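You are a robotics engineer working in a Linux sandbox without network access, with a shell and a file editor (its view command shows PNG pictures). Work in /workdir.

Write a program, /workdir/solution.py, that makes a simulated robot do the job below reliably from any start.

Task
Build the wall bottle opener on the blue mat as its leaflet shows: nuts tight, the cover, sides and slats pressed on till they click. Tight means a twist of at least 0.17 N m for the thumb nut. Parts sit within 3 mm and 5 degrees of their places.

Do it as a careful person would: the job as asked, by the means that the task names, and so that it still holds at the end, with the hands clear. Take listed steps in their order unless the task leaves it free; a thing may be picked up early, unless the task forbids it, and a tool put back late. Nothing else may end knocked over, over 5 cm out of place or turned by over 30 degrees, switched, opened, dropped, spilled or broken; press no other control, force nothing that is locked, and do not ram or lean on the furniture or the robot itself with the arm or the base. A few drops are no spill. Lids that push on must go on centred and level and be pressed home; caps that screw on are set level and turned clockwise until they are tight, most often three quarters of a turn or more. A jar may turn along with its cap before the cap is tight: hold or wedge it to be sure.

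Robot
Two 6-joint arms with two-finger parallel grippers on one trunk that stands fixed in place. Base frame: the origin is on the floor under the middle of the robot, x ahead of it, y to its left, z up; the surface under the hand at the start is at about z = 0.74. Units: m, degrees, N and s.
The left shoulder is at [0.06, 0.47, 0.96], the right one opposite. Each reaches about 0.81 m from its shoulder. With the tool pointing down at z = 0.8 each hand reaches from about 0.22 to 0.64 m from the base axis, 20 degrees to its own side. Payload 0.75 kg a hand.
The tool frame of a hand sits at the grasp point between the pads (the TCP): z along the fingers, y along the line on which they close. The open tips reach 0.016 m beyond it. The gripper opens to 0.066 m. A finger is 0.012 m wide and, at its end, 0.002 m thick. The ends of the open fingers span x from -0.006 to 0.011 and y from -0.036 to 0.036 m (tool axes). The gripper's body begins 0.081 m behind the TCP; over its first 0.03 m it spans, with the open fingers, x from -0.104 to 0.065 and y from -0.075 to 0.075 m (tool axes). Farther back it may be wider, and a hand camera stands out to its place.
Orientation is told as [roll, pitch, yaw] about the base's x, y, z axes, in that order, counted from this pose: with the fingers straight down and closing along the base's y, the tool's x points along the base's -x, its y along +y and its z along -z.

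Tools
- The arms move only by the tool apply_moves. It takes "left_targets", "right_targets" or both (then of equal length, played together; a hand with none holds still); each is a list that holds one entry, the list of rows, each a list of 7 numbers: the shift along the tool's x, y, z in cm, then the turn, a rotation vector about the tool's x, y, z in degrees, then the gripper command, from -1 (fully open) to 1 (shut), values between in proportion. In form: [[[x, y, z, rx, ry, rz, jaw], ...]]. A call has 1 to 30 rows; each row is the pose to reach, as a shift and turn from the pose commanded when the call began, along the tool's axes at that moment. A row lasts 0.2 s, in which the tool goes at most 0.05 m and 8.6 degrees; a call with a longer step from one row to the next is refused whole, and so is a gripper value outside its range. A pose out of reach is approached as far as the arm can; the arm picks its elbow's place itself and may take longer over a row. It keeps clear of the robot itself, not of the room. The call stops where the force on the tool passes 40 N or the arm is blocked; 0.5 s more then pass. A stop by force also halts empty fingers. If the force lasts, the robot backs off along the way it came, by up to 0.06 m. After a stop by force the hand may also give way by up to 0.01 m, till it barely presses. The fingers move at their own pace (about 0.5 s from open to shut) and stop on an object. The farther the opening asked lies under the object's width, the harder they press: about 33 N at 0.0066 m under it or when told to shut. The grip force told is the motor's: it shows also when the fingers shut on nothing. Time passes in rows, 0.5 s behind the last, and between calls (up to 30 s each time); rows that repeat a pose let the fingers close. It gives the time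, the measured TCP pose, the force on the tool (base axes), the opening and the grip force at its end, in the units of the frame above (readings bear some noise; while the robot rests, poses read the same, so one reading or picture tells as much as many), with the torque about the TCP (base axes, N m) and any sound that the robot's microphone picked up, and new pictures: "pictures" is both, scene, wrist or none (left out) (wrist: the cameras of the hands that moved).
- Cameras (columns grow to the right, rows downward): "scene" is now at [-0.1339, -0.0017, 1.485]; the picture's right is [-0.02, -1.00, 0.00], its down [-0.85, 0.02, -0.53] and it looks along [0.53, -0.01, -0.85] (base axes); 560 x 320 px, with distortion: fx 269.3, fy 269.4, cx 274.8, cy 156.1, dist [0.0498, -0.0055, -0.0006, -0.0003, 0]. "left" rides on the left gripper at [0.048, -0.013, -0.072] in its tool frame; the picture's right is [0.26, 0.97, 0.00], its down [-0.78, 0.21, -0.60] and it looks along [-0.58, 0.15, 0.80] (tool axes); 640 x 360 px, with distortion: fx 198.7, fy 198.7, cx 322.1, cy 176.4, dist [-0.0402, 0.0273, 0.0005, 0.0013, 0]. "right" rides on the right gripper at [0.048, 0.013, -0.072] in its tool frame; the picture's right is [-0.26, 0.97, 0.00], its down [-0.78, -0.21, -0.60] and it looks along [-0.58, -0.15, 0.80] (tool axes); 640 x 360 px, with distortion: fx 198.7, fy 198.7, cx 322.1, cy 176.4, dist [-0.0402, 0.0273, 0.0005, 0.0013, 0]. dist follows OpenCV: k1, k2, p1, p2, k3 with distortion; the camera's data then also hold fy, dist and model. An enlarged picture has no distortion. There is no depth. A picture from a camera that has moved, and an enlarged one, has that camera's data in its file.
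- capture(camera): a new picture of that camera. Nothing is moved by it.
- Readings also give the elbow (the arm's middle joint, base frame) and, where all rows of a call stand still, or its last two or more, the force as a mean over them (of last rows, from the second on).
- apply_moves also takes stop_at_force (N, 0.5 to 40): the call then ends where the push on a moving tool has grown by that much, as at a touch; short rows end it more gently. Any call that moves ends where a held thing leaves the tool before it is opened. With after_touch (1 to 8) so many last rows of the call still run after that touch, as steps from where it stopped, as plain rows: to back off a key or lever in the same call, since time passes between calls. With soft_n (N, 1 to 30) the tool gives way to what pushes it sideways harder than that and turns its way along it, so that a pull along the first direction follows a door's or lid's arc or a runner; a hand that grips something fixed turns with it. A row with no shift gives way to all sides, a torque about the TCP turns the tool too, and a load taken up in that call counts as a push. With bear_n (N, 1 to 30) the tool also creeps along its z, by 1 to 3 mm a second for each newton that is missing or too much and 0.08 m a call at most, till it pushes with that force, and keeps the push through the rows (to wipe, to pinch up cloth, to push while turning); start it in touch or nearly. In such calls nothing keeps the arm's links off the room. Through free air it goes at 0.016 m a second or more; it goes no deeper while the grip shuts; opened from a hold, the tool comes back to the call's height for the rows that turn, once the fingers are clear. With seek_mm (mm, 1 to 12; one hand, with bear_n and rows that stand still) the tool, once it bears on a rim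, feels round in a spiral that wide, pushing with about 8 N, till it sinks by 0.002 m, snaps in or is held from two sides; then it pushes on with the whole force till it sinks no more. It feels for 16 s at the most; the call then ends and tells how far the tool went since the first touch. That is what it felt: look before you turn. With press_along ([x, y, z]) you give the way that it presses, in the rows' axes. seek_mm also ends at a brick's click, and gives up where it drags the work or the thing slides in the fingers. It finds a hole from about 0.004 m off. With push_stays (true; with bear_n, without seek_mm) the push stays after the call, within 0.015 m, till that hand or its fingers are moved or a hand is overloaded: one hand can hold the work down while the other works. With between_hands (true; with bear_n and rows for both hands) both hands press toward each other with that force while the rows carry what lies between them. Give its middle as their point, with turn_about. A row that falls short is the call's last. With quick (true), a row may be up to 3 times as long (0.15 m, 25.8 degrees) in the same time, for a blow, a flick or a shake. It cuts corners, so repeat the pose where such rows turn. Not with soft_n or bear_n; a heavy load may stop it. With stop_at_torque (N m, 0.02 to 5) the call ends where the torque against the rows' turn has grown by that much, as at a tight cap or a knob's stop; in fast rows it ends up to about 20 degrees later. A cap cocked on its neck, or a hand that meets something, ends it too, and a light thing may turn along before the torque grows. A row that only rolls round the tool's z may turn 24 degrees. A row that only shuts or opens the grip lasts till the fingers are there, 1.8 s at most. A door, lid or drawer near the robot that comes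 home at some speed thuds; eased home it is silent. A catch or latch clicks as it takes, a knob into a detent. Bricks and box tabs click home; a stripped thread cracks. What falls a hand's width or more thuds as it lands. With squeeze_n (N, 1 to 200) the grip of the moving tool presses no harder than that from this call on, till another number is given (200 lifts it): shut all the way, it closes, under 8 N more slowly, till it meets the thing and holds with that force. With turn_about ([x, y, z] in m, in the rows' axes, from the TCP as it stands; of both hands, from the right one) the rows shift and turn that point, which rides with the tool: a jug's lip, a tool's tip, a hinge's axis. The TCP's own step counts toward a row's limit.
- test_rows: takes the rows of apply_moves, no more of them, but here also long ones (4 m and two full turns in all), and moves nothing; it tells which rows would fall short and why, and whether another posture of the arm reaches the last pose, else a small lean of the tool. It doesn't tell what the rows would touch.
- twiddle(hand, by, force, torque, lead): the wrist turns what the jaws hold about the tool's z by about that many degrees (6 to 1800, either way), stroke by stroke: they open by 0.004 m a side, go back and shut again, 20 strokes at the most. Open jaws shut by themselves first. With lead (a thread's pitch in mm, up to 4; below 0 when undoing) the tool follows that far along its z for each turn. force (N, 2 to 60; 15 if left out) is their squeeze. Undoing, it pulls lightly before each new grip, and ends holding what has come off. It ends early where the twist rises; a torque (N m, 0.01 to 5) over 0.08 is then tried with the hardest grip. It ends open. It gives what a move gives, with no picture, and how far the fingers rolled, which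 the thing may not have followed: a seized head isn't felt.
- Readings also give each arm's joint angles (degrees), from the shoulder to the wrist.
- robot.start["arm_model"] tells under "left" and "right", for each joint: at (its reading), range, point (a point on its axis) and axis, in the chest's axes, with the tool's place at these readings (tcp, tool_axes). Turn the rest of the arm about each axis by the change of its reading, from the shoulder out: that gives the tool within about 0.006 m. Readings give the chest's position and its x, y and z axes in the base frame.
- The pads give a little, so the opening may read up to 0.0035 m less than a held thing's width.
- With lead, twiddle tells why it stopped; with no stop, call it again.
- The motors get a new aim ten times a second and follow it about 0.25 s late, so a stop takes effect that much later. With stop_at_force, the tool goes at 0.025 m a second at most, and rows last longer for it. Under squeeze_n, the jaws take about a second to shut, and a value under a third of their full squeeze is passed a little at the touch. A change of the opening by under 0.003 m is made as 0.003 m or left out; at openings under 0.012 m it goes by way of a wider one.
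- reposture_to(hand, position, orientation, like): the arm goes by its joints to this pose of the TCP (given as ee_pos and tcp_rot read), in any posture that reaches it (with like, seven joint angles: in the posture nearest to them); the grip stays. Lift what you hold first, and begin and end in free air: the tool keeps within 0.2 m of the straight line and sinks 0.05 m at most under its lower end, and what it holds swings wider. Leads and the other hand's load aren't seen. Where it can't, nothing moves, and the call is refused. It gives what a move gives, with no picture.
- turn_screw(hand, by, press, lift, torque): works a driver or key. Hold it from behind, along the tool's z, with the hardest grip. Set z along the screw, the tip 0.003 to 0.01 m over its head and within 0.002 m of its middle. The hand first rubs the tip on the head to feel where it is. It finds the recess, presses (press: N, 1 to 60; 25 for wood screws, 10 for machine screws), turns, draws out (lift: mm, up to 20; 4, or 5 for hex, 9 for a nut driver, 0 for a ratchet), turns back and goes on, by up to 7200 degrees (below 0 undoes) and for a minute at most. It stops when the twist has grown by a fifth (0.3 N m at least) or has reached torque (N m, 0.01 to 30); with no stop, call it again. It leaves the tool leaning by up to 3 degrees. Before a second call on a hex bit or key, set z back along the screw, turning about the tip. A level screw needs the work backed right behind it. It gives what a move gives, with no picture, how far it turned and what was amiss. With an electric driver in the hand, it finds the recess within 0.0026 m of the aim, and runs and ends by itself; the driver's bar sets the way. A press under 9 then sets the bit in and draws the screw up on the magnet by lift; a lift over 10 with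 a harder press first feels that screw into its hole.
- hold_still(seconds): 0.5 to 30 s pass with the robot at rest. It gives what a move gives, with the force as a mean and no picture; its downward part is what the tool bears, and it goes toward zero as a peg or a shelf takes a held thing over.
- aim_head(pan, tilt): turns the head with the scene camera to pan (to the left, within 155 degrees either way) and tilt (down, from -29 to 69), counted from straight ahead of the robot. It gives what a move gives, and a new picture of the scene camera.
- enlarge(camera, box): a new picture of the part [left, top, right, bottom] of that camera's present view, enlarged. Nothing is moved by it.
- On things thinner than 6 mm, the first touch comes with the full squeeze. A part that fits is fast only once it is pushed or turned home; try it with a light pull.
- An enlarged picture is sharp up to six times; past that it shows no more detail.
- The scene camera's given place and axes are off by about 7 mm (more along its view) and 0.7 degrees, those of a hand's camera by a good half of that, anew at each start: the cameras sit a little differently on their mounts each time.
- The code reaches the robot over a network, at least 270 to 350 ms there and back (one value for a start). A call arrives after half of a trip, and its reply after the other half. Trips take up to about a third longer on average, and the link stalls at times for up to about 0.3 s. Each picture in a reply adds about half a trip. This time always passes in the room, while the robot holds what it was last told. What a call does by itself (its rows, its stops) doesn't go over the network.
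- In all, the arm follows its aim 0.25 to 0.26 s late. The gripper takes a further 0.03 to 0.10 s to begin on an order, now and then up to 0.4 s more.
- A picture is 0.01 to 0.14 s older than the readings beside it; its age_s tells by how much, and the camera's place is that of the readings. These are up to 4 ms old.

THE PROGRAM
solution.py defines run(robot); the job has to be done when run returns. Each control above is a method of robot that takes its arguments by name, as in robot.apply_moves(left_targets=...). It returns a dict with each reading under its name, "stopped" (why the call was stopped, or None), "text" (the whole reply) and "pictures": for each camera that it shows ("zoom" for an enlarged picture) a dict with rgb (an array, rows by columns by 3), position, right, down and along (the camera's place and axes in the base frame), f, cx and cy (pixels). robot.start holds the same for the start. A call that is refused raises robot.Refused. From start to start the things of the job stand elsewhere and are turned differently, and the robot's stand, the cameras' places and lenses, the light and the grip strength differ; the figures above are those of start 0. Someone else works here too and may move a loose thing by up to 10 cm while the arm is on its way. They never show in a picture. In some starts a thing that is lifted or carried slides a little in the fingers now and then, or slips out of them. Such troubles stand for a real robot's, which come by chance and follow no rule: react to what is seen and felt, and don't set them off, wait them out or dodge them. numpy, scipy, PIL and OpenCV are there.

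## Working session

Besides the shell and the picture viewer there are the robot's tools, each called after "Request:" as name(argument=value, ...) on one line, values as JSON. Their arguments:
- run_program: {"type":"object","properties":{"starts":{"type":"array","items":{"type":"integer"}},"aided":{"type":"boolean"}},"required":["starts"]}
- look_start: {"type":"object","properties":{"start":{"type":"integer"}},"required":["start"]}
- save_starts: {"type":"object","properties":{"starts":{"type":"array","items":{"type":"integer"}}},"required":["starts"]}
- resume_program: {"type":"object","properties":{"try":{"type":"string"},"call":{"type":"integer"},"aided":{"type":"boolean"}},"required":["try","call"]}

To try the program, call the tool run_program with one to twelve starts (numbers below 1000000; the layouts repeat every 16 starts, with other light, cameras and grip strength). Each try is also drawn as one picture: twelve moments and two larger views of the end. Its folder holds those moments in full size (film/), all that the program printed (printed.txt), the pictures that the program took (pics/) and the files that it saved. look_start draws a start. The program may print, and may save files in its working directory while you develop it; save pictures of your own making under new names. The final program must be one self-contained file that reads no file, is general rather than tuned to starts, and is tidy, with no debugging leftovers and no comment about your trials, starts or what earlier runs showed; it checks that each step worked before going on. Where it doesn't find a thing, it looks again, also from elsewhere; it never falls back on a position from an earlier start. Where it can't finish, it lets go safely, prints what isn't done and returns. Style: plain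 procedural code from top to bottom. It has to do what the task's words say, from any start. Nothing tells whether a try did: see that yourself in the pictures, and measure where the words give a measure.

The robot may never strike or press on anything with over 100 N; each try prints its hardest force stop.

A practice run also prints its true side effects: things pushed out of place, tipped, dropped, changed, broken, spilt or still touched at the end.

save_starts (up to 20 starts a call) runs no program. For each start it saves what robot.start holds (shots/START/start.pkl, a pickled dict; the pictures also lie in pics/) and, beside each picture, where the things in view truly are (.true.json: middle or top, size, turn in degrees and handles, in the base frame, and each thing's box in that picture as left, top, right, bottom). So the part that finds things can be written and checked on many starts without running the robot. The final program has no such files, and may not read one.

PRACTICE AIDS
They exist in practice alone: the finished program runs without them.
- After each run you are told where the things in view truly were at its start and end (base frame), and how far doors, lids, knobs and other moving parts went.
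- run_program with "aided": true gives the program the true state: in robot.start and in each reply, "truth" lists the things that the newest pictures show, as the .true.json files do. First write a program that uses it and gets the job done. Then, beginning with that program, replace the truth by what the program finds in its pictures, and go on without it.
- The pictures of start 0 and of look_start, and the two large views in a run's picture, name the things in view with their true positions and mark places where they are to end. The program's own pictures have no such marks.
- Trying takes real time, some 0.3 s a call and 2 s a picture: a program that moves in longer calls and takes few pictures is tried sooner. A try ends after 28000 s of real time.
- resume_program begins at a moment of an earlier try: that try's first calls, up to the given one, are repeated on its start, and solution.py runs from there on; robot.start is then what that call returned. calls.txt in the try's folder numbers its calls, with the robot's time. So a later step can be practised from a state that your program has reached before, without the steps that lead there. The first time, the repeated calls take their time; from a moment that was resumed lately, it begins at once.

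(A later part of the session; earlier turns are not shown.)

```bash
cd /workdir; cat src/c_find.py src/d_arms.py
```

```text
# ---------------------------------------------------------------- finding things

# Lit and shaded tone of each part against the table's: log brightness, red over green, green over blue.
TONES = {
    'plinth': ((0.9, -0.17, 0.0), (0.5, -0.1, 0.1)), 'opener': ((-0.1, -0.23, -0.18), (-0.7, -0.2, -0.15)),
    'bottom': ((0.55, 0.03, 0.13), (-0.1, 0.18, 0.36)), 'side': ((0.58, -0.04, 0.25), (0.0, 0.1, 0.5)),
    'slat': ((0.2, 0.5, 0.12), (-0.3, 0.6, 0.25)), 'nut': ((1.1, -0.16, 0.14), (-0.6, 0.19, 0.69)),
    'slug': ((1.2, -0.34, -0.24), (-0.4, -0.08, 0.05)), 'cover': ((0.62, -0.15, 0.06), (0.05, -0.07, 0.19))}
# The turn about its own z after which a part looks and fits the same.
SYMMETRY = {'board': 360, 'plinth': 180, 'opener': 360, 'bottom': 180, 'side': 180, 'slat': 180,
            'nut': 15, 'slug': 15, 'cover': 15}
ROUND = ('nut', 'slug', 'cover')
SLOTTED = ('side', 'bottom')
# How a part may lie after a fall: turned about its own x by so many degrees.
TIPPED = {'nut': (90, 180), 'slug': (90,), 'cover': (90, 180), 'bottom': (90,), 'side': (90,)}
# Where the board's middle is looked for, from the robot; and the parts, from the mat's middle.
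BOARD_AREA = np.array([[0.38, -0.25], [0.75, 0.33]])
AREA = np.array([[-0.30, -0.28], [0.18, 0.32]])


def grid(low, high, step):
    x, y = np.meshgrid(np.arange(low[0], high[0], step), np.arange(low[1], high[1], step), indexing='ij')
    return np.stack([x, y, 0 * x], -1)


def find_mat(picture, board):
    """The pose of the rectangle of the mat's size that best covers the blue near the board; or None."""
    step = 0.002
    points = grid(board['pose'][:2, 3] - (0.25, 0.35), board['pose'][:2, 3] + (0.25, 0.35), step) + UP * TABLE
    pixels, depth = project(picture, points)
    covered = hidden(points.reshape(-1, 3), picture['pose'][:3, 3], board).reshape(depth.shape)
    shown = in_frame(picture, pixels, depth) & ~covered
    colour = np.log(colours_at(picture, pixels) + 8)
    colour -= np.median(colour[shown], axis=0)
    blue = np.minimum((colour[..., 2] - colour[..., 0]) / 0.8, (colour[..., 2] - colour[..., 1]) / 0.43)
    blue = np.clip((blue - 0.35) / 0.25, -0.6, 1) * shown
    best = (0.04, None)
    for yaw in np.arange(-25, 25.1, 1) * DEG:
        offset = grid((-0.2, -0.2), (0.201, 0.201), step) @ about(2, yaw)
        kernel = (np.abs(offset[..., :2]) < (0.075, 0.18)).all(-1)
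        merit = cv2.filter2D(blue, -1, kernel / kernel.sum(), borderType=cv2.BORDER_CONSTANT)
        merit[np.linalg.norm(points - board['pose'][:3, 3], axis=-1) > 0.16] = 0
        if merit.max() > best[0]:
            best = (merit.max(), flat(*points.reshape(-1, 3)[merit.argmax()], yaw))
    return best[1]


def joined(tiles):
    """One picture out of several enlarged ones of the same view."""
    def inner(picture):
        return np.array([[picture['focal'][0], 0, picture['centre'][0]],
                         [0, picture['focal'][1], picture['centre'][1]], [0, 0, 1]])
    whole = dict(tiles[0])
    sizes = [np.array(tile['image'].shape[1::-1]) for tile in tiles]
    maps = [inner(whole) @ whole['pose'][:3, :3].T @ tile['pose'][:3, :3] @ np.linalg.inv(inner(tile)) for tile in tiles]
    corners = np.vstack([cv2.perspectiveTransform(np.array([[(0.0, 0.0), span]]), warp)[0] for span, warp in zip(sizes, maps)])
    low = np.ceil(corners.min(0))
    span = tuple((corners.max(0) - low - 1).astype(int))
    total, weight = 0, 1e-9
    for tile, warp in zip(tiles, maps):
        warp = np.array([[1, 0, -low[0]], [0, 1, -low[1]], [0, 0, 1]]) @ warp
        fade = np.outer(*[np.bartlett(n) + 0.01 for n in tile['image'].shape[:2]]).astype(np.float32)
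        fade = cv2.warpPerspective(fade, warp, span)[..., None]
        total = total + fade * cv2.warpPerspective(tile['image'], warp, span, borderMode=cv2.BORDER_REPLICATE)
        weight = weight + fade
    whole.update(image=(total / weight).astype(np.float32), centre=whole['centre'] - low)
    return whole


def tone_match(job, picture, kind, pixels):
    """From 0 to 1: how well the colour at each pixel suits this kind of part."""
    if 'table tone' not in picture:
        places, depth = project(picture, carry(job['bench']['pose'], grid((-0.28, -0.26), (0.14, 0.24), 0.01)))
        places = places[in_frame(picture, places, depth)]
        picture['table tone'] = np.median(colours_at(picture, places[None])[0], axis=0) if len(places) else 90.0
    rows = np.resize(pixels, (len(pixels) // 1000 + 1, 1000, 2))
    level = np.log((colours_at(picture, rows).reshape(-1, 3)[:len(pixels)] + 8) / (picture['table tone'] + 8))
    leeway = (0.3, 0.08, 0.1)
    tone = np.column_stack([level.mean(1), -np.diff(level)]) / leeway
    lit, shaded = np.array(TONES[kind]) / leeway
    share = np.clip((tone - lit) @ (shaded - lit) / size(shaded - lit) ** 2, 0, 1)
    return np.exp(-0.5 * ((tone - lit - np.outer(share, shaded - lit)) ** 2).sum(1))


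def colour_match(job, picture, body, screens):
    corners = body['shape']['corners']
    mix = np.random.default_rng(0).dirichlet(np.full(len(corners), 2.5 / len(corners)), 60)
    points = carry(body['pose'], mix @ corners)
    pixels, depth = project(picture, points)
    shown = in_frame(picture, pixels, depth)
    for screen in screens:
        shown &= ~hidden(points, picture['pose'][:3, 3], screen)
    return tone_match(job, picture, body['kind'], pixels[shown]).mean() if shown.sum() > 3 else 0.0


def resting_height(job, kind, points, tipped=0):
    """The height of what a part rests on when its middle is over these points."""
    reach = 0.45 * SHAPES[kind]['radius']
    if kind == 'board':
        return np.full(points.shape[:-1], TABLE + 0.002)
    height = np.full(points.shape[:-1], TABLE)
    for body, count in ((job['bench'], None), (job['board'], 1)):
        local = carry(invert(body['pose']), points)[..., :2]
        for _, low, high in body['shape']['solids'][:count]:
            over = ((local > low[:2] - reach) & (local < high[:2] + reach)).all(-1)
            height = np.where(over, np.maximum(height, body['pose'][2, 3] + high[2]), height)
    if kind in SLOTTED and not tipped:
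        in_rack = np.abs(height - TABLE - RACK_TOP) < 0.001
        height = np.where(in_rack, height - SLOT_DEPTH, height)
    return height


def lying(kind, tipped):
    """The pose of a part that rests with its middle over the origin."""
    turn = about(0, tipped * DEG)
    middle = turn @ SHAPES[kind]['middle']
    return pose(turn, (-middle[0], -middle[1], -(SHAPES[kind]['corners'] @ turn.T)[:, 2].min()))


def unexplained(picture, maps, known):
    """The edge maps with what the known bodies account for toned down."""
    covered = np.zeros(maps.shape[1:], np.uint8)
    for body in known:
        corners, depths = project(picture, carry(body['pose'], body['shape']['corners']))
        if body['kind'] in TONES and depths.min() > 0.01:
            cv2.fillConvexPoly(covered, cv2.convexHull(np.int32(corners / 2)), 1)
        elif body['kind'] in ('board', 'bench'):
            for pixel in edge_samples(picture, [body], spacing=3)['pixel']:
                cv2.circle(covered, np.int32(pixel / 2 + 0.5), 2, 1, -1)
    return np.where(covered > 0, np.float32(0.25), np.minimum(maps, 0.7))


def likely_poses(job, picture, kind, tipped, screens):
    """The places and turns at which the picture's edges look most like the part."""
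    shape, rest = SHAPES[kind], lying(kind, tipped)
    step = max(0.0025, shape['radius'] / 26)
    if kind == 'board':
        places = grid(*BOARD_AREA, step).reshape(-1, 3)
    else:
        places = carry(job['bench']['pose'], grid(*AREA, step).reshape(-1, 3))
    places[:, 2] = resting_height(job, kind, places, tipped)
    middles = places + carry(rest, shape['middle'])
    pixels, depth = project(picture, middles)
    tone = np.ones(len(places))
    if kind != 'board':
        upper = project(picture, places + 1.9 * carry(rest, shape['middle']))[0]
        tone = np.maximum(tone_match(job, picture, kind, pixels), tone_match(job, picture, kind, upper))
    keep = in_frame(picture, pixels, depth) & (tone > 0.15) & (distance(middles, screens, 0.01) > 0.002)
    if not keep.any():
        return []
    places, pixels = places[keep], pixels[keep]
    maps = unexplained(picture, edge_maps(picture, 6 if kind == 'board' else 3), screens)
    yaws = [0] if kind in ROUND and tipped != 90 else np.arange(0, 360 if tipped else SYMMETRY[kind], 4 if step > 0.003 else 6)
    merit = np.zeros((len(places), len(yaws)))
    cells = np.unique(places[:, :2] // (0.1 * np.median(depth[keep])), axis=0, return_inverse=True)[1].ravel()
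    for cell in range(cells.max() + 1):
        inside = np.nonzero(cells == cell)[0]
        anchor = inside[len(inside) // 2]
        for column, yaw in enumerate(yaws):
            frame = flat(*places[anchor], yaw * DEG) @ rest
            points, along, _ = outline(shape, carry(invert(frame), picture['pose'][:3, 3]))
            some = np.nonzero(points[:, 2] > (SLOT_DEPTH if kind in SLOTTED and not tipped else -1))[0]
            some = some[::len(some) // 70 + 1]
            template = project(picture, carry(frame, points[some]))[0]
            tangent = project(picture, carry(frame, points[some] + 1e-4 * along[some]))[0] - template
            merit[inside, column] = edge_support(maps, pixels[inside, None] + template - pixels[anchor], tangent[:, ::-1] * (1, -1))
    merit *= 1 + tone[keep, None]
    found = []
    while len(found) < 50 and merit.max() > 0:
        row, column = np.unravel_index(merit.argmax(), merit.shape)
        found += [flat(*places[row], (yaws[column] + flip) * DEG) @ rest for flip in range(0, SYMMETRY[kind], 180)]
        merit[np.linalg.norm(places[:, :2] - places[row, :2], axis=1) < 2.5 * step] = 0
    return found


def middle_of(body):
    return carry(body['pose'], body['shape']['middle'])


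def in_line(picture, body, others):
    """Whether the body only covers a known one of its kind."""
    eye = picture['pose'][:3, 3]
    ray = (middle_of(body) - eye) / size(middle_of(body) - eye)
    return any(other['kind'] == body['kind'] and size(np.cross(middle_of(other) - eye, ray)) < 0.008 for other in others)


def bar_contrast(picture, opener):
    """Above zero if the opener's shiny bar is at the end where its pose has it."""
    spots = (grid((19, -8), (25.1, 8.1), 1) + (0, 0, 12)) * MM
    bar, hood = [colours_at(picture, project(picture, carry(opener['pose'], spots * (end, 1, 1)))[0]) for end in (1, -1)]
    return np.ptp(bar.mean((1, 2))) - np.ptp(hood.mean((1, 2)))


def merit_of(job, picture, body, screens):
    """From 0 to 1: how well a fitted body agrees with the picture and with what else is known."""
    others = [screen for screen in screens if screen['kind'] != 'bench']
    inner = carry(body['pose'], 0.7 * body['shape']['corners'] + 0.3 * body['shape']['middle'])
    if distance(inner, others, 0.01).min() < 0 or in_line(picture, body, others):
        return 0
    if sum(kind == body['kind'] and size(middle - middle_of(body)) < 0.008 for kind, middle in job['sought in vain']) > 1:
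        return 0
    if body['kind'] == 'opener' and bar_contrast(picture, body) < 0:
        return 0
    colour = 1 if body['kind'] == 'board' else colour_match(job, picture, body, screens)
    return body['match'] * min(1, 0.4 + colour) * body['seen'] / (body['seen'] + 3)


def search(job, picture, kind, screens, tipped=0, least=0.47):
    """The body of this kind that fits the picture best, apart from those that are known; or None."""
    maps = np.minimum(edge_maps(picture, 6 if kind == 'board' else 3), 0.7)
    bodies = []
    for frame in likely_poses(job, picture, kind, tipped, screens):
        body = {'kind': kind, 'shape': SHAPES[kind], 'pose': frame}
        samples = edge_samples(picture, [body], screens)
        if len(samples['pixel']) > 8:
            body.update(seen=len(samples['pixel']), match=edge_support(maps, samples['pixel'], samples['normal']))
            bodies.append(body)
    bodies = sorted(bodies, key=lambda body: -merit_of(job, picture, body, screens))[:6]
    for body in bodies:
        rough_fit(picture, [body], screens, mover([body], spread(0.005 if kind == 'board' else 0.0015, 0, 0, 2 * DEG)))
        fine_fit([picture], [body], screens, [mover([body], spread(0.004, 0.006 if kind == 'board' else 0.001, 0, 3 * DEG))])
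        body['merit'] = merit_of(job, picture, body, screens)
    return max((body for body in bodies if body['merit'] > least), key=lambda body: body['merit'], default=None)


def refit(picture, body, shifts):
    """The best of the fits of a lying body that begin at these shifts from its pose."""
    trials = [dict(body, pose=pose(place=shift) @ body['pose']) for shift in shifts]
    for trial in trials * 2:
        fine_fit([picture], [trial], [], [mover([trial], spread(0.006, 0.004, 0, 3 * DEG))])
    return max(trials, key=lambda trial: trial['match'])


def find_bench(job, picture):
    """Finds the board, the mat and the tray, and corrects the picture's pose by their known sizes."""
    board = search(job, picture, 'board', [], least=0.3)
    if board is None:
        return False
    board = refit(picture, board, grid((-0.02, -0.008), (0.021, 0.009), 0.004)[:, ::2].reshape(-1, 3))
    sight = board['pose'][:3, 3] - picture['pose'][:3, 3]
    board['pose'][:3, 3] += sight * (TABLE + 0.002 - board['pose'][2, 3]) / sight[2]
    movers = [mover([picture], spread(0.007, 0.01, 0.7 * DEG, 0.7 * DEG)), mover([board], spread(0.02, 0, 0, 3 * DEG))]
    fine_fit([picture], [board], [], movers)
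    mat = find_mat(picture, board)
    if mat is None:
        return False
    bench = {'kind': 'bench', 'shape': SHAPES['bench'], 'pose': mat}
    fine_fit([picture], [bench, board], [], movers + [mover([bench], spread(0.004, 0, 0, DEG))])
    job.update(board=board, bench=bench, surroundings={'kind': 'surroundings', 'shape': SURROUNDINGS, 'pose': bench['pose']})
    return bench['match'] > 0.35 and board['match'] > 0.6


# ---------------------------------------------------------------- the arms

DOWN = np.diag([-1.0, 1.0, -1.0])
FLANGE = about(1, np.pi / 2)
SHOULDERS = {'left': np.array([0.06, 0.47, 0.96]), 'right': np.array([0.06, -0.47, 0.96])}
UPPER_ARM, FOREARM, HAND = np.array([0.05955, 0, 0.3]), 0.3, 0.19974
FULL_OPENING = 0.066
TIP = np.array([0, 0, 0.013])
JOINT_RANGE = np.array([(-170, -40, 24, -168, 10, -170), (170, 68, 160, 168, 120, 170)]) * DEG
# How far each joint's command leads its reading when it turns backward and forward.
PLAY = np.array([(-0.3, -2.0, -1.1, -0.15, -0.25, -0.3), (0.33, -0.55, -0.15, 0.25, 0.15, 0.3)]) * DEG
STIFFNESS = np.array([100, 230, 265, 67, 70, 20])
# An arm's errors: joint offsets, sag, the shoulder's place, and a lasting and a passing twist of the tool.
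ERROR_SIZES = np.r_[np.array([1.5, 1.5, 1.5, 2.5, 2, 1.5, 0.4, 0.4, 0.6]) * DEG, 0.018, 0.013, 0.004,
                    [0.005] * 3, [0.6 * DEG] * 3, [0.0012] * 3, [0.25 * DEG] * 3]


def arm_at(hand, joints):
    """The tool's pose and the elbow's place at these joint angles."""
    waist, shoulder, elbow, roll, pitch, twist = np.moveaxis(joints, -1, 0)
    fore = about(2, waist) @ about(1, shoulder + elbow - np.pi / 2)
    last = fore @ about(0, roll) @ about(1, pitch) @ about(0, twist)
    middle = SHOULDERS[hand] + about(2, waist) @ about(1, shoulder) @ UPPER_ARM
    return pose(last @ FLANGE, middle + FOREARM * fore[..., 0] + HAND * last[..., 0]), middle


def joints_at(hand, tool):
    x, y, z = np.moveaxis(tool[..., :3, 3] - HAND * tool[..., :3, 2] - SHOULDERS[hand], -1, 0)
    upper, span = size(UPPER_ARM), np.sqrt(x * x + y * y + z * z)
    waist, slope = np.arctan2(y, x), np.arctan2(np.hypot(x, y), z)
    rise, drop = [np.arccos(np.clip((a * a + span ** 2 - b * b) / (2 * a * span), -1, 1)) for a, b in ((upper, FOREARM), (FOREARM, upper))]
    shoulder = slope - rise - np.arctan2(UPPER_ARM[0], UPPER_ARM[2])
    wrist = about(1, np.pi / 2 - slope - drop) @ about(2, -waist) @ tool[..., :3, :3] @ FLANGE.T
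    return np.stack([waist, shoulder, slope + drop - shoulder, np.arctan2(wrist[..., 1, 0], -wrist[..., 2, 0]),
                     np.arccos(np.clip(wrist[..., 0, 0], -1, 1)), np.arctan2(wrist[..., 0, 1], wrist[..., 0, 2])], -1)


def joint_errors(joints, error):
    _, shoulder, elbow, roll, pitch, _ = np.moveaxis(joints, -1, 0)
    fore = shoulder + elbow
    levers = np.stack([np.sin(shoulder) + np.sin(fore) - 1.5, np.sin(fore) - 0.9, np.sin(fore + pitch * np.cos(roll)) / 2], -1)
    return error[:6] + (2 * levers * error[6:9]) @ np.eye(6)[[1, 2, 4]]


def tool_error(error):
    return twisted(np.eye(4), error[12:18] + error[18:])


def true_tool(arm, joints, error):
    """Where the tool that carries the camera truly is at these readings."""
    return pose(place=error[9:12]) @ arm_at(arm['hand'], joints + joint_errors(joints, error))[0] @ tool_error(error)


def grip_pose(arm):
    return true_tool(arm, arm['joints'], arm['error']) @ arm['fingers']


def joints_for(arm, grip):
    """The readings at which the fingers truly have this pose."""
    error = arm['error']
    true = joints_at(arm['hand'], pose(place=-error[9:12]) @ grip @ invert(tool_error(error) @ arm['fingers']))
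    joints = true
    for _ in range(3):
        joints = true - joint_errors(joints, error)
    return joints


def joint_margin(joints):
    return np.minimum(joints - JOINT_RANGE[0], JOINT_RANGE[1] - joints).min(-1)


def read_pose(reply, hand):
    turn = Rotation.from_euler('xyz', reply[hand + '_tcp_rot'], degrees=True).as_matrix()
    return pose(turn @ DOWN, reply[hand + '_ee_pos'])


def make_arm(robot, hand):
    tool, camera = read_pose(robot.start, hand), picture_of(robot.start['pictures'][hand])
    return {'robot': robot, 'hand': hand, 'aim': tool, 'joints': joints_at(hand, tool), 'seen at': joints_at(hand, tool),
            'angles': robot.start[hand + '_joint angles'], 'opening': FULL_OPENING, 'gap': FULL_OPENING, 'play': PLAY.copy(),
            'error': np.zeros(24), 'doubt': np.diag(ERROR_SIZES ** 2), 'camera': camera, 'mount': invert(tool) @ camera['pose'],
            'fingers': np.eye(4), 'held': None, 'clicked': False, 'adrift': False}


def note(arm, reply):
    hand = arm['hand']
    arm.update(joints=joints_at(hand, read_pose(reply, hand)), gap=reply[hand + '_finger_gap'], angles=reply[hand + '_joint angles'])
    arm['clicked'] |= 'snap' in str(reply.get('heard'))
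    if reply['stopped'] or any('out of reach' in key for key in reply):
        arm['aim'] = arm_at(hand, arm['joints'] + PLAY.mean(0))[0]
        arm.update(target=arm['joints'], adrift=True)
    return reply


def send(arm, aims, **options):
    """Runs the rows that lead through these commanded poses."""
    jaw = float(np.clip(1 - 2 * arm['opening'] / FULL_OPENING, -1, 1))
    steps = invert(arm['aim']) @ np.array(aims)
    turns = Rotation.from_matrix(steps[:, :3, :3]).as_rotvec(degrees=True)
    rows = np.column_stack([steps[:, :3, 3] * 100, turns, np.full(len(steps), jaw)]).tolist()
    reply = arm['robot'].apply_moves(**{arm['hand'] + '_targets': [rows]}, **options)
    arm['aim'] = aims[-1]
    return note(arm, reply)


def between(start, end, step, turn=6 * DEG):
    """Poses along the straight way from start to end, without the start."""
    twist = difference(start, end)
    count = int(max(size(twist[:3]) / step, size(twist[3:]) / turn)) + 1
    return [twisted(start, twist * (k + 1) / count) for k in range(count)]


def follow(arm, path, free=True, **options):
    """Moves through a list of joint readings, with each joint's command leading by its play.

    In free air the play is measured anew on the way. Returns the last reply.
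    """
    if free and arm['adrift']:
        regain_aim(arm)
    before = arm['joints'] if free else arm['target']
    travel = np.diff([before, *path], axis=0)
    share = np.clip(0.5 + travel * len(path) / (0.2 * DEG), 0, 1)
    aims, last = [], arm['aim']
    for goal in arm_at(arm['hand'], np.array(path) + arm['play'][0] + share * np.diff(arm['play'], axis=0))[0]:
        aims += between(last, goal, 0.045, (20 if options.get('quick') else 8.4) * DEG)
        last = goal
    arm['target'] = path[-1]
    count = 10 if options.get('quick') else 21
    for first in range(0, len(aims), count):
        reply = send(arm, aims[first:first + count], **options)
        if reply['stopped']:
            return reply
    if free:
        lead = joints_at(arm['hand'], arm['aim']) - arm['joints']
        turned = np.abs(arm['joints'] - before) > 0.2 * DEG
        arm['play'] += 0.25 * turned * (lead - arm['play'][0] - share[-1] * (arm['play'][1] - arm['play'][0]))
    return reply


def move(arm, goal, step=0.005):
    """Takes the fingers straight to this pose."""
    return follow(arm, joints_for(arm, np.array(between(grip_pose(arm), goal, step))))


def bear(arm, goal, force, rows=4, pull=(0, 0)):
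    """Leads the fingers to this pose while they push down on what they touch, and pull it along the table."""
    joints = joints_for(arm, goal)
    tips = placed(arm_at(arm['hand'], joints + 1e-5 * np.eye(7, 6))[0], TIP[None])[:, 0]
    target = joints + (tips[:6] - tips[6]) / 1e-5 @ (*pull, -force) / STIFFNESS
    return follow(arm, np.linspace(arm['target'], target, rows + 1)[1:], free=False)


def set_opening(arm, opening, **options):
    arm['opening'] = opening
    return send(arm, [arm['aim']] * 2, **options)


def reposture(arm, joints):
    """Goes to these readings by the robot's own way, after which its commanded pose is known."""
    aim = arm_at(arm['hand'], joints + arm['play'].mean(0))[0]
    angles = Rotation.from_matrix(aim[:3, :3] @ DOWN).as_euler('xyz', degrees=True)
    reply = arm['robot'].reposture_to(hand=arm['hand'], position=aim[:3, 3].tolist(), orientation=angles.tolist(),
                                      like=list(arm['angles']))
    arm.update(aim=aim, target=joints, adrift=False)
    return note(arm, reply)


def regain_aim(arm):
    """Sets the commanded pose, which a stop leaves unknown, to where the arm stands. If refused, it stays unknown."""
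    with contextlib.suppress(arm['robot'].Refused):
        reposture(arm, arm['joints'])


def age_errors(arm):
    """Forgets the passing part of the arm's error as far as it has moved since its last picture."""
    kept = 0.97 * np.exp(-size((arm['joints'] - arm['seen at']) * (1, 1, 1, 0.4, 0.4, 0.3)) / (25 * DEG))
    scale = np.r_[np.ones(18), np.full(6, kept)]
    arm['error'] = arm['error'] * scale
    arm['doubt'] = arm['doubt'] * np.outer(scale, scale) + np.diag((1 - scale ** 2) * ERROR_SIZES ** 2)
    arm['seen at'] = arm['joints']


def tool_mover(arm, members, extra):
    """What rides on the tool, with the doubt that the arm's errors leave, and an extra share of their first doubt."""
    tool = true_tool(arm, arm['joints'], arm['error'])
    slopes = np.column_stack([difference(tool, true_tool(arm, arm['joints'], arm['error'] + 1e-5 * unit)) for unit in np.eye(24)]) / 1e-5
    prior = arm['doubt'] + np.diag((extra * ERROR_SIZES) ** 2)
    return dict(mover(members, np.linalg.cholesky(slopes @ prior @ slopes.T), tool[:3, 3]), slopes=slopes, prior=prior)


def learn_errors(arm, group):
    """Takes over what a fit has shown about the tool's pose."""
    gain = group['prior'] @ group['slopes'].T @ np.linalg.inv(group['twists']).T
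    arm['error'] = arm['error'] + gain @ group['moved']
    arm['doubt'] = group['prior'] - gain @ (np.eye(6) - group['doubt']) @ gain.T
```

```bash
cd /workdir; cat src/e_plan.py
```

```text
# ---------------------------------------------------------------- planning grasps and ways

# Boxes round the right gripper's body in the tool's frame; the left one is its mirror image.
GRIPPER_BOXES = [(-28, 28, -75, 75, -112, -83), (-104, -28, -25, 25, -130, -83), (-28, 28, -32, 32, -200, -112),
                 (36, 60, 1, 25, -92, -68), (28, 64, -8, 32, -104, -84)]
ARM_RADIUS = 0.034
LEANS = np.arange(-35, 66, 5) * DEG
TURNS = range(0, 360, 10)
# Grasps of each part: places of the fingertips' middle (mm), turns of the closing line (degrees)
# and the width between the fingers (mm).
GRASPS = {
    'plinth': ([(x, 0, z) for x in range(-54, 55, 9) for z in (4, 7)], (0, 180), 52),
    'opener': ([(x, 0, z) for x in range(-48, 49, 8) for z in (2, 4.5)], (0, 180), 42),
    'nut': ([(0, 0, 12)], TURNS, 23.6),
    'slug': ([(0, 0, 12)], TURNS, 20),
    'cover': ([(0, 0, 11)], TURNS, 36),
    'bottom': ([(x, 0, 30) for x in range(-24, 25, 8)], (0, 180), 8),
    'side': ([(x, 0, 34) for x in range(-36, 37, 9)], (0, 180), 12),
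    'slat': ([(0, y, z) for y in range(-30, 31, 10) for z in (3, 7)], (90, 270), 34),
}
# How far over its place a part is let go where the fingers can't follow it all the way.
DROP = {'plinth': 0.005, 'opener': 0.007, 'slug': 0.004}
HOVER = 0.035
STROKE_OPENING = 0.034
# Grasps by which the board is dragged: a point on it, turns of the closing line and the width there.
HANDLES = {'inner stud': ((-0.045, 0, 0.033), TURNS, 0.0056), 'outer stud': ((-0.135, 0, 0.033), TURNS, 0.0056),
           'plinth': ((-0.1, 0, 0.028), (0, 180), 0.052), 'bottom': ((0.147, 0, 0.033), (90, 270), 0.008)}
# How far from the board's middle the mat's friction acts.
FRICTION_RADIUS = 0.15
# The cost above which a move isn't tried, and the cost of one more move.
COST_LIMIT, DETOUR = 14.0, 2.5


def things(job, *but):
    """Everything that stands on the table and whose place is known."""
    bodies = [job['bench'], job['surroundings'], job['board'], *[part for part in job['parts'] if part['state'] != 'held']]
    return [body for body in bodies if not any(body is other for other in but)]


def assembly(job):
    return [job['board'], *[part for part in job['parts'] if part['state'] == 'set']]


def surface_points(low, high, gap):
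    axes = [np.linspace(a, b, int((b - a) / gap) + 2) for a, b in zip(low, high)]
    points = np.stack(np.meshgrid(*axes), -1).reshape(-1, 3)
    return points[((points == low) | (points == high)).any(1)]


def gripper_points(hand, opening):
    """Points on the fingers and on the gripper's body, in the tool's frame."""
    tip, root = np.array(FINGER_HULLS[0]).reshape(2, 4, 3)
    rings = [tip + share * (root - tip) for share in np.linspace(0, 1, 9) ** 1.5]
    finger = np.vstack([*rings, *[(ring[:2] + ring[2:]) / 2 for ring in rings], FINGER_HULLS[1]]) * MM + (0, opening / 2, 0)
    body = np.vstack([surface_points(box[0::2], box[1::2], 22) for box in GRIPPER_BOXES]) * MM
    return np.vstack([finger, finger * (1, -1, 1)]), body * (1, -1 if hand == 'left' else 1, 1)


def placed(frames, points):
    return points @ np.swapaxes(frames[..., :3, :3], -1, -2) + frames[..., None, :3, 3]


def clearance(arm, grips, opening, obstacles, load=None):
    """The room left round the fingers, and round the rest of the arm, at each of these poses."""
    fingers, body = gripper_points(arm['hand'], opening)
    if load is not None:
        fingers = np.vstack([fingers, load])
    elbow = arm_at(arm['hand'], joints_for(arm, grips))[1]
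    wrist = grips[:, :3, 3] - HAND * grips[:, :3, 2]
    forearm = wrist[:, None] + np.linspace(0, 1, 10)[:, None] * (elbow - wrist)[:, None]
    rest = np.minimum(distance(placed(grips, body), obstacles, 0.03).min(1), distance(forearm, obstacles).min(1) - ARM_RADIUS)
    return distance(placed(grips, fingers), obstacles, 0.03).min(1), rest


def hand_pose(point, turn, lean, roll=0.0):
    """The tool's pose with its fingertips round a point. A lean above zero lowers the camera; a roll lowers one finger."""
    axes = about(2, turn) @ about(0, roll) @ DOWN @ about(1, -lean)
    return pose(axes, point - axes @ TIP)


def backed(grips, way):
    """The fingers' poses drawn back by this way, as nearly straight up as their faces allow."""
    up = UP - grips[..., :3, 1] * grips[..., 2:3, 1]
    return pose(place=way * up / np.linalg.norm(up, axis=-1, keepdims=True)) @ grips


def off_trunk(grips):
    body = grips[..., :3, 3] - 0.087 * grips[..., :3, 2]
    return (body[..., 0] > 0.262) | (body[..., 2] > 0.9)


def reach_costs(arm, grips):
    margin = np.minimum(*[joint_margin(joints_for(arm, raised(grips, height))) for height in (0, HOVER)])
    return np.where((margin > 0) & off_trunk(grips), 5 * np.exp(-np.abs(margin) / (5 * DEG)), np.inf)


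def room_costs(arm, grips, opening, obstacles):
    fingers, rest = clearance(arm, np.vstack([grips, raised(grips, HOVER)]), opening, obstacles)
    room = np.minimum(fingers, rest / 2 - 0.001).reshape(2, -1).min(0)
    return np.where(room > 0, 5 * np.exp(-np.abs(room) / 0.002), np.inf)


def lean_cost(lean):
    return ((lean / DEG - 20) / 25) ** 2


def cheapest(arm, awkward, stages, limit):
    """The best row of poses, with one pose out of each stage's row: its cost and those poses.

    A stage is an array of rows of poses, the fingers' opening and the obstacles. Room is checked only
    for the leaders.
    """
    costs = [reach_costs(arm, stage[0]) for stage in stages]
    checked = [cost == np.inf for cost in costs]
    while True:
        total = awkward + sum(cost.min(1) for cost in costs)
        leaders = np.argsort(total)[:6]
        if total[leaders[0]] >= limit:
            return np.inf, None
        picks = [(leaders[0], cost[leaders[0]].argmin()) for cost in costs]
        if all(done[pick] for done, pick in zip(checked, picks)):
            return total[leaders[0]], [stage[0][pick] for stage, pick in zip(stages, picks)]
        for (poses, opening, obstacles), cost, done in zip(stages, costs, checked):
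            todo = np.zeros(cost.shape, bool)
            todo[leaders[:, None], np.argsort(cost[leaders], kind='stable')[:, :3]] = True
            todo &= ~done
            if todo.any():
                cost[todo] += room_costs(arm, poses[todo], opening, obstacles)
                done |= todo


def open_for(width):
    return min(FULL_OPENING, width + 0.014)


def plan_transfer(job, part, goal, obstacles, drop=0.0, limit=COST_LIMIT):
    """The cheapest way for one hand to take a part to a goal among these obstacles; or None.

    Where room is short, the wide open fingers take a round part off their middle and draw it in.
    """
    kind, best = part['kind'], None
    points, turns, width = GRASPS[kind]
    ends = np.array([goal @ flat(0, 0, 0, turn * DEG) for turn in range(0, 360, 360 if kind in ROUND else SYMMETRY[kind])])
    rows = list(itertools.product(points, [turns] if kind in ROUND else [[turn] for turn in turns], LEANS))
    grasps = np.array([hand_pose(np.array(point) * MM, np.array(row) * DEG, lean) for point, row, lean in rows])
    awkward = np.array([lean_cost(lean) + (np.hypot(*point[:2]) / 28) ** 2 + 0.5 * (point[2] - points[0][2]) for point, _, lean in rows])
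    awkward += CHANCE.uniform(0, min(job['failures'], 3), len(awkward))
    setting, width = (raised(ends @ grasps, drop), width * MM + 0.008, obstacles), width * MM
    spare = (FULL_OPENING - width) / 2 - 0.004
    for aside, arm in itertools.product((0, spare, -spare) if kind in ROUND else (0,), job['arms']):
        opening = open_for(width + 2 * abs(aside))
        taking = (part['pose'] @ grasps @ flat(0, aside, 0), opening, things(job, part))
        cost, poses = cheapest(arm, awkward + 4 * (aside != 0), [taking, setting], limit)
        if poses is not None:
            grasp, limit = invert(part['pose']) @ poses[0], cost
            best = {'cost': cost, 'arm': arm, 'part': part, 'grasp': grasp, 'width': width, 'opening': opening,
                    'goal': raised(poses[1], -drop) @ flat(0, aside, 0) @ invert(grasp)}
    return best


def handles(job):
    """Where the fingers can hold the board as far as it is built."""
    kinds = [body['kind'] for body in assembly(job)]
    return [HANDLES[kind] for kind in ('plinth', 'bottom') if kind in kinds] or [HANDLES['inner stud'], HANDLES['outer stud']]


def dragged(job, point, shift):
    """The board's pose after one of its points was dragged along the table by this shift."""
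    frame, step = job['board']['pose'], np.r_[shift[:2], 0] / 4
    for _ in range(4):
        lever = frame[:3, :3] @ (point[0], point[1], 0)
        turn = np.cross(lever, step) / (FRICTION_RADIUS ** 2 + lever @ lever)
        frame = twisted(frame, np.r_[step, turn], frame[:3, 3] + lever)
    return frame


def with_board_at(job, frame):
    """The job as it will be with the board at this pose."""
    change, built = frame @ invert(job['board']['pose']), [id(body) for body in assembly(job)]
    parts = [dict(part, pose=change @ part['pose']) if id(part) in built else part for part in job['parts']]
    return dict(job, board=dict(job['board'], pose=frame), parts=parts)


def has_room(job, goal):
    """Whether the board can slide to this pose: on the mat for the most part, and clear of the tray and the loose parts."""
    board = job['board']
    now, then = [carry(invert(job['bench']['pose']) @ frame, board['shape']['corners'][:8])[:, :2] for frame in (board['pose'], goal)]
    inside = (then >= np.minimum(now.min(0), (-0.091, -0.232))) & (then <= np.maximum(now.max(0), (0.115, 0.232)))
    loose = [carry(part['pose'], surface_points(*part['shape']['solids'][0][1:], 0.01)) for part in job['parts'] if part['state'] == 'loose']
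    way = [dict(board, pose=frame) for frame in between(board['pose'], goal, 0.01)]
    return inside.all() and not (loose and distance(np.vstack(loose), way).min() < 0.004)


def plan_slide(job, handle, goal, limit=COST_LIMIT):
    """The cheapest way to drag the board to this pose by a handle; or None."""
    (point, turns, width), board, best = handle, job['board'], None
    rows = list(itertools.product(turns, LEANS))
    grasps = np.array([[hand_pose(np.array(point), turn * DEG, lean)] for turn, lean in rows])
    stages = [(frame @ grasps, open_for(width), things(with_board_at(job, frame))) for frame in (board['pose'], goal)]
    for arm in job['arms']:
        cost, poses = cheapest(arm, np.array([lean_cost(lean) for _, lean in rows]), stages, limit)
        if poses is not None:
            grasp, limit = invert(board['pose']) @ poses[0], cost
            best = {'move': 'slide', 'cost': cost, 'arm': arm, 'part': board, 'grasp': grasp, 'width': width,
                    'opening': open_for(width), 'goal': goal}
    return best


def plan_centring(job):
    """The slide that brings the board nearest to lying straight on the mat's middle; None if none helps much."""
    board, corners = job['board'], job['board']['shape']['corners'][:8]
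    across = invert(job['bench']['pose']) @ board['pose']
    centred = job['bench']['pose'] @ flat(0, 0, 0.002, np.sign(across[1, 0]) * np.pi / 2)

    def astray(frame):
        return np.sqrt(((carry(frame, corners) - carry(centred, corners)) ** 2).sum(1).mean())
    best, least = None, astray(board['pose']) - 0.004
    for handle, share in itertools.product(handles(job), (1, 0.5)):
        point = np.array(handle[0])
        goal = dragged(job, point, share * (carry(centred, point) - carry(board['pose'], point)))
        plan = astray(goal) < least and has_room(job, goal) and plan_slide(job, handle, goal, COST_LIMIT / 2)
        if plan:
            best, least = plan, astray(goal)
    return best


def rests(job, part):
    """Free places where the part can be put down."""
    if part['kind'] in ROUND:
        spots = [('board', flat(u, 0, 0.02)) for u in (0.06, 0.085, 0.11)]
        spots += [('bench', flat(x, -0.232, 0)) for x in np.arange(-0.24, 0.05, 0.04)]
        spots += [('bench', flat(x, y, 0.004)) for x in (-0.22, -0.13) for y in (-0.1, 0.08, 0.145)]
    elif part['kind'] in SLOTTED:
        spots = [('bench', flat(x, 0, RACK_TOP - SLOT_DEPTH, np.pi / 2)) for x in (-0.222, -0.172, -0.122)]
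    else:
        yaws = np.array({'slat': [0], 'plinth': [90], 'opener': [90, -90]}[part['kind']]) * DEG
        spots = [('bench', flat(x, 0.145, 0.012, yaw)) for x in (-0.22, -0.175, -0.13) for yaw in yaws]
        spots += [('bench', flat(-0.175, y, 0.012, yaw + np.pi / 2)) for y in (-0.175, -0.14, -0.105) for yaw in yaws]
    others = [body for body in things(job, part) if body['kind'] in GRASPS]
    points = surface_points(part['shape']['corners'].min(0), part['shape']['corners'].max(0), 0.01)
    frames = [job[body]['pose'] @ spot for body, spot in spots]
    return [frame for frame in frames if distance(carry(frame, points), others).min() > 0.012]


def plan_fit(job, part, place, limit):
    """The next move that brings a part to its place: straight there, or first to a rest from where a
    hand can do that better. None if there is none within the limit."""
    goal, drop = job['board']['pose'] @ place, DROP.get(part['kind'], 0)
    without = dict(job, parts=[other for other in job['parts'] if other is not part])
    best = plan_transfer(job, part, goal, things(without), drop, limit)
    if best is not None:
        best, limit = dict(best, move='fit'), best['cost']
    for rest in rests(job, part) if limit > DETOUR else []:
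        then = plan_transfer(without, dict(part, pose=rest), goal, things(without), drop, limit - DETOUR)
        plan = then and plan_transfer(job, part, rest, things(without), 0, 2 * (limit - DETOUR - then['cost']))
        if plan is not None:
            limit = DETOUR + then['cost'] + plan['cost'] / 2
            best = dict(plan, move='rest', cost=limit)
    return best


def rim_grasps(job, arm, nut, guesses):
    """Poses that hold a nut's knob from its upper rim to its lower one, and the least margin that each leaves.

    A guess is a turn, a lean, a roll, and a shift of the fingers along their x and their z.
    """
    centre = carry(nut['pose'], UP * 0.0145)
    grips = hand_pose(centre, *guesses.T[:3]) @ pose(place=np.insert(guesses[:, 3:], 1, 0, axis=1))
    level = grips[:, :3, 1] * (1, 1, 0)
    rim = 0.0118 * level / np.linalg.norm(level, axis=1, keepdims=True) + 0.0065 * np.sign(grips[:, 2:3, 1]) * UP
    across, _, along = placed(invert(grips), centre + np.stack([rim, -rim], 1)).T
    on_pads = np.minimum(0.016 - along, 0.005 + 0.2 * (0.016 - along) - np.abs(across)).min(0)
    both = np.array([grips, backed(grips, HOVER)])
    margins = np.minimum(on_pads - 0.001, (joint_margin(joints_for(arm, both)).min(0) / DEG + 1) * 0.0015)
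    near = margins > -0.002
    fingers, rest = clearance(arm, both[:, near].reshape(-1, 4, 4), 0.033, things(job, nut))
    margins[near] = np.minimum(margins[near], np.minimum(fingers + 0.001, rest / 2 + 0.002).reshape(2, -1).min(0))
    return grips, np.where(near, margins, -1)


def plan_fetch(job, nut):
    """A way to bring a nut that no level grasp reaches to a rest, with one finger lower than the other; or None."""
    best, least = None, -0.002
    for arm, side in itertools.product(job['arms'], (1, -1)):
        low = np.array([0, -60 * DEG, (30 * side - 12) * DEG, -0.005, -0.003])
        high = np.array([360 * DEG, 65 * DEG, (30 * side + 12) * DEG, 0.005, 0.01])
        guesses = CHANCE.uniform(low, high, (20000, 5))
        for scatter in (6, 4, 3, 2, 1, 1):
            guesses = guesses[np.argsort(-rim_grasps(job, arm, nut, guesses)[1])[:25]]
            near = CHANCE.normal(np.repeat(guesses, 16, axis=0), scatter * np.array([DEG, DEG, DEG, 0.3 * MM, 0.3 * MM]))
            guesses = np.vstack([guesses, np.clip(near, low, high)])
        grips, margins = rim_grasps(job, arm, nut, guesses)
        grasp, roll = invert(nut['pose']) @ grips[margins.argmax()], abs(guesses[margins.argmax(), 2])
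        width = 0.0236 * np.cos(roll) + 0.013 * np.sin(roll)
        rest = best_rest(arm, dict(nut, grip=invert(grasp), width=width), rests(job, nut), things(job, nut))
        if margins.max() > least and rest is not None:
            least = margins.max()
            best = {'move': 'rest', 'cost': least, 'arm': arm, 'part': nut, 'grasp': grasp, 'width': width, 'opening': 0.033, 'goal': rest}
    return best


def plan_step(job, kind, place):
    """The next move toward this step; or None. Where the place is hard to reach, it slides the board.

    Of two nuts the harder one is fetched first, while there is more room round it.
    """
    parts = []
    for part in job['parts']:
        if part['kind'] == kind and part['state'] == 'loose':
            if plan_transfer(job, part, part['pose'], things(job, part), 0, 1.6 * COST_LIMIT):
                parts.append(part)
            elif kind == 'nut' and (plan := plan_fetch(job, part)):
                return plan
    plans = sorted(filter(None, (plan_fit(job, part, place, COST_LIMIT) for part in parts)), key=lambda plan: plan['cost'])
    if kind == 'nut' and plans and not job['failures']:
        return next((plan for plan in plans if plan['part'].get('came from') is not None), plans[-1])
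    best, limit = (plans[0], plans[0]['cost']) if plans else (None, COST_LIMIT)
    shifts = itertools.product((-0.04, -0.033, -0.026, -0.018, -0.01, 0), (0, -0.02, 0.02, -0.04, 0.04, -0.06, 0.06))
    for shift, handle, part in itertools.product(sorted(shifts, key=size)[1:], handles(job), parts):
        extra, goal = 1.6 * DETOUR + size(shift) / 0.03, dragged(job, handle[0], np.array(shift))
        plan = limit > extra and has_room(job, goal) and plan_slide(job, handle, goal, 4 * (limit - extra))
        then = plan and plan_fit(with_board_at(job, goal), part, place, limit - extra - plan['cost'] / 4)
        if then:
            best, limit = plan, extra + then['cost'] + plan['cost'] / 4
    return best or plan_centring(job)


def best_rest(arm, part, places, obstacles):
    """The one of these places at which a hand can best put down a part that it holds; or None."""
    turns = np.arange(0, 360, SYMMETRY[part['kind']]) * DEG
    grips = np.reshape([place @ flat(0, 0, 0, turns) @ invert(part['grip']) for place in places], (-1, len(turns), 4, 4))
    far = np.array([size(place[:3, 3] - part['pose'][:3, 3]) for place in places]) / 0.15
    poses = places and cheapest(arm, far, [(raised(grips, 0.002), part['width'] + 0.008, obstacles)], 3 * COST_LIMIT)[1]
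    return raised(poses[0], -0.002) @ part['grip'] if poses else None


def plan_touch(job, point):
    """The arm and the pose with which shut fingertips come best to this point; or None."""
    leans = LEANS[np.abs(LEANS) < 36 * DEG]
    grips = np.array([hand_pose(point, np.array(TURNS) * DEG, lean) for lean in leans])
    plans = [(*cheapest(arm, (leans / (15 * DEG)) ** 2, [(grips, 0, things(job))], COST_LIMIT), arm) for arm in job['arms']]
    _, poses, arm = min(plans, key=lambda plan: plan[0])
    return poses and (arm, poses[0])


def nut_centre(job, nut):
    return carry(job['board']['pose'] @ nut['place'], UP * 0.016)


def plan_stroke(job, nut):
    """The arm, the turns and the lean of a long and easy clockwise stroke round a nut on its stud; or None."""
    turns, best, limit = -np.array(TURNS) * DEG, None, COST_LIMIT
    for arm, lean in itertools.product(job['arms'], LEANS[LEANS > 0]):
        grips = hand_pose(nut_centre(job, nut), turns, lean)
        costs = reach_costs(arm, grips) + lean_cost(lean)
        some = costs < limit
        if some.any():
            costs[some] += room_costs(arm, grips[some], STROKE_OPENING, things(job, nut))
        joints = joints_for(arm, grips)
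        costs[np.abs(joints - np.roll(joints, 1, axis=0)).max(1) > 40 * DEG] = np.inf
        for first, span in itertools.product(range(len(grips)), (3, 6, 9, 12, 15)):
            cost = costs[(first + np.arange(span + 1)) % len(grips)].max() + 30 / span
            if cost < limit:
                best, limit = (arm, turns[first] - np.arange(0, 10 * span + 1, 7.5) * DEG, lean), cost
    return best


def stretch(arm, first, last):
    """Closely spaced joint readings from first to last, without the first."""
    twist = difference(*arm_at(arm['hand'], np.array([first, last]))[0])
    count = int(np.ceil(max(size(twist[:3]) / 0.025, np.abs(last - first).max() / (5 * DEG))))
    return np.linspace(first, last, count + 1)[1:]


def plan_way(job, arm, goal):
    """Joint readings that lead to the goal's clear of everything, round one corner near each end; or None."""
    ends = np.array([arm['joints'], goal])
    load = None if arm['held'] is None else carry(arm['held']['grip'], arm['held']['shape']['corners'])

    def room_at(path):
        grips = true_tool(arm, path, arm['error']) @ arm['fingers']
        room = np.minimum(*clearance(arm, grips, arm['opening'], things(job), load))
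        return np.where(off_trunk(grips), room, -1), grips[:, :3, 3]
    end_rooms, end_places = room_at(ends)

    def lack(first, last):
        """By how much the way misses the room that is asked, which grows with the distance from both ends."""
        path = stretch(arm, first, last)
        if not len(path):
            return 0
        rooms, places = room_at(path)
        asked = (0.8 * end_rooms + 0.15 * np.linalg.norm(places[:, None] - end_places, axis=2)).min(1)
        return max(0, (np.minimum(asked, 0.022) - rooms).max()) if rooms.min() > min(0, end_rooms.min() - 0.001) else 1
    lifts = np.array([(0, -lift - fold, fold, 0, 0, 0) for fold in (0, 12, 30) for lift in (0, 4, 8, 13, 20, 28)])
    swerves = CHANCE.normal((0, -20, 8, 0, 0, 0), (12, 12, 18, 20, 20, 25), (40, 6))
    best, least = None, 0.008
    for shifts, count in ((lifts[:1], 1), (lifts, 40), (swerves, 80)):
        corners = []
        for end in ends:
            low, high = np.minimum(JOINT_RANGE[0] + 2 * DEG, end), np.maximum(JOINT_RANGE[1] - 2 * DEG, end)
            corners.append([(lack(corner, end), corner) for corner in np.clip(end + shifts * DEG, low, high)])
        pairs = [(max(a[0], b[0]), size(a[1] - ends[0]) + size(b[1] - ends[1]), a[1], b[1]) for a, b in itertools.product(*corners)]
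        for worst, _, first, last in sorted(pairs, key=lambda pair: pair[0] * 300 + pair[1])[:count]:
            worst = worst if worst >= least else max(worst, lack(first, last))
            if worst < least:
                least = worst
                best = np.vstack([stretch(arm, *part) for part in ((ends[0], first), (first, last), (last, goal))] + [goal])
            if least == 0:
                return best
    return best
```

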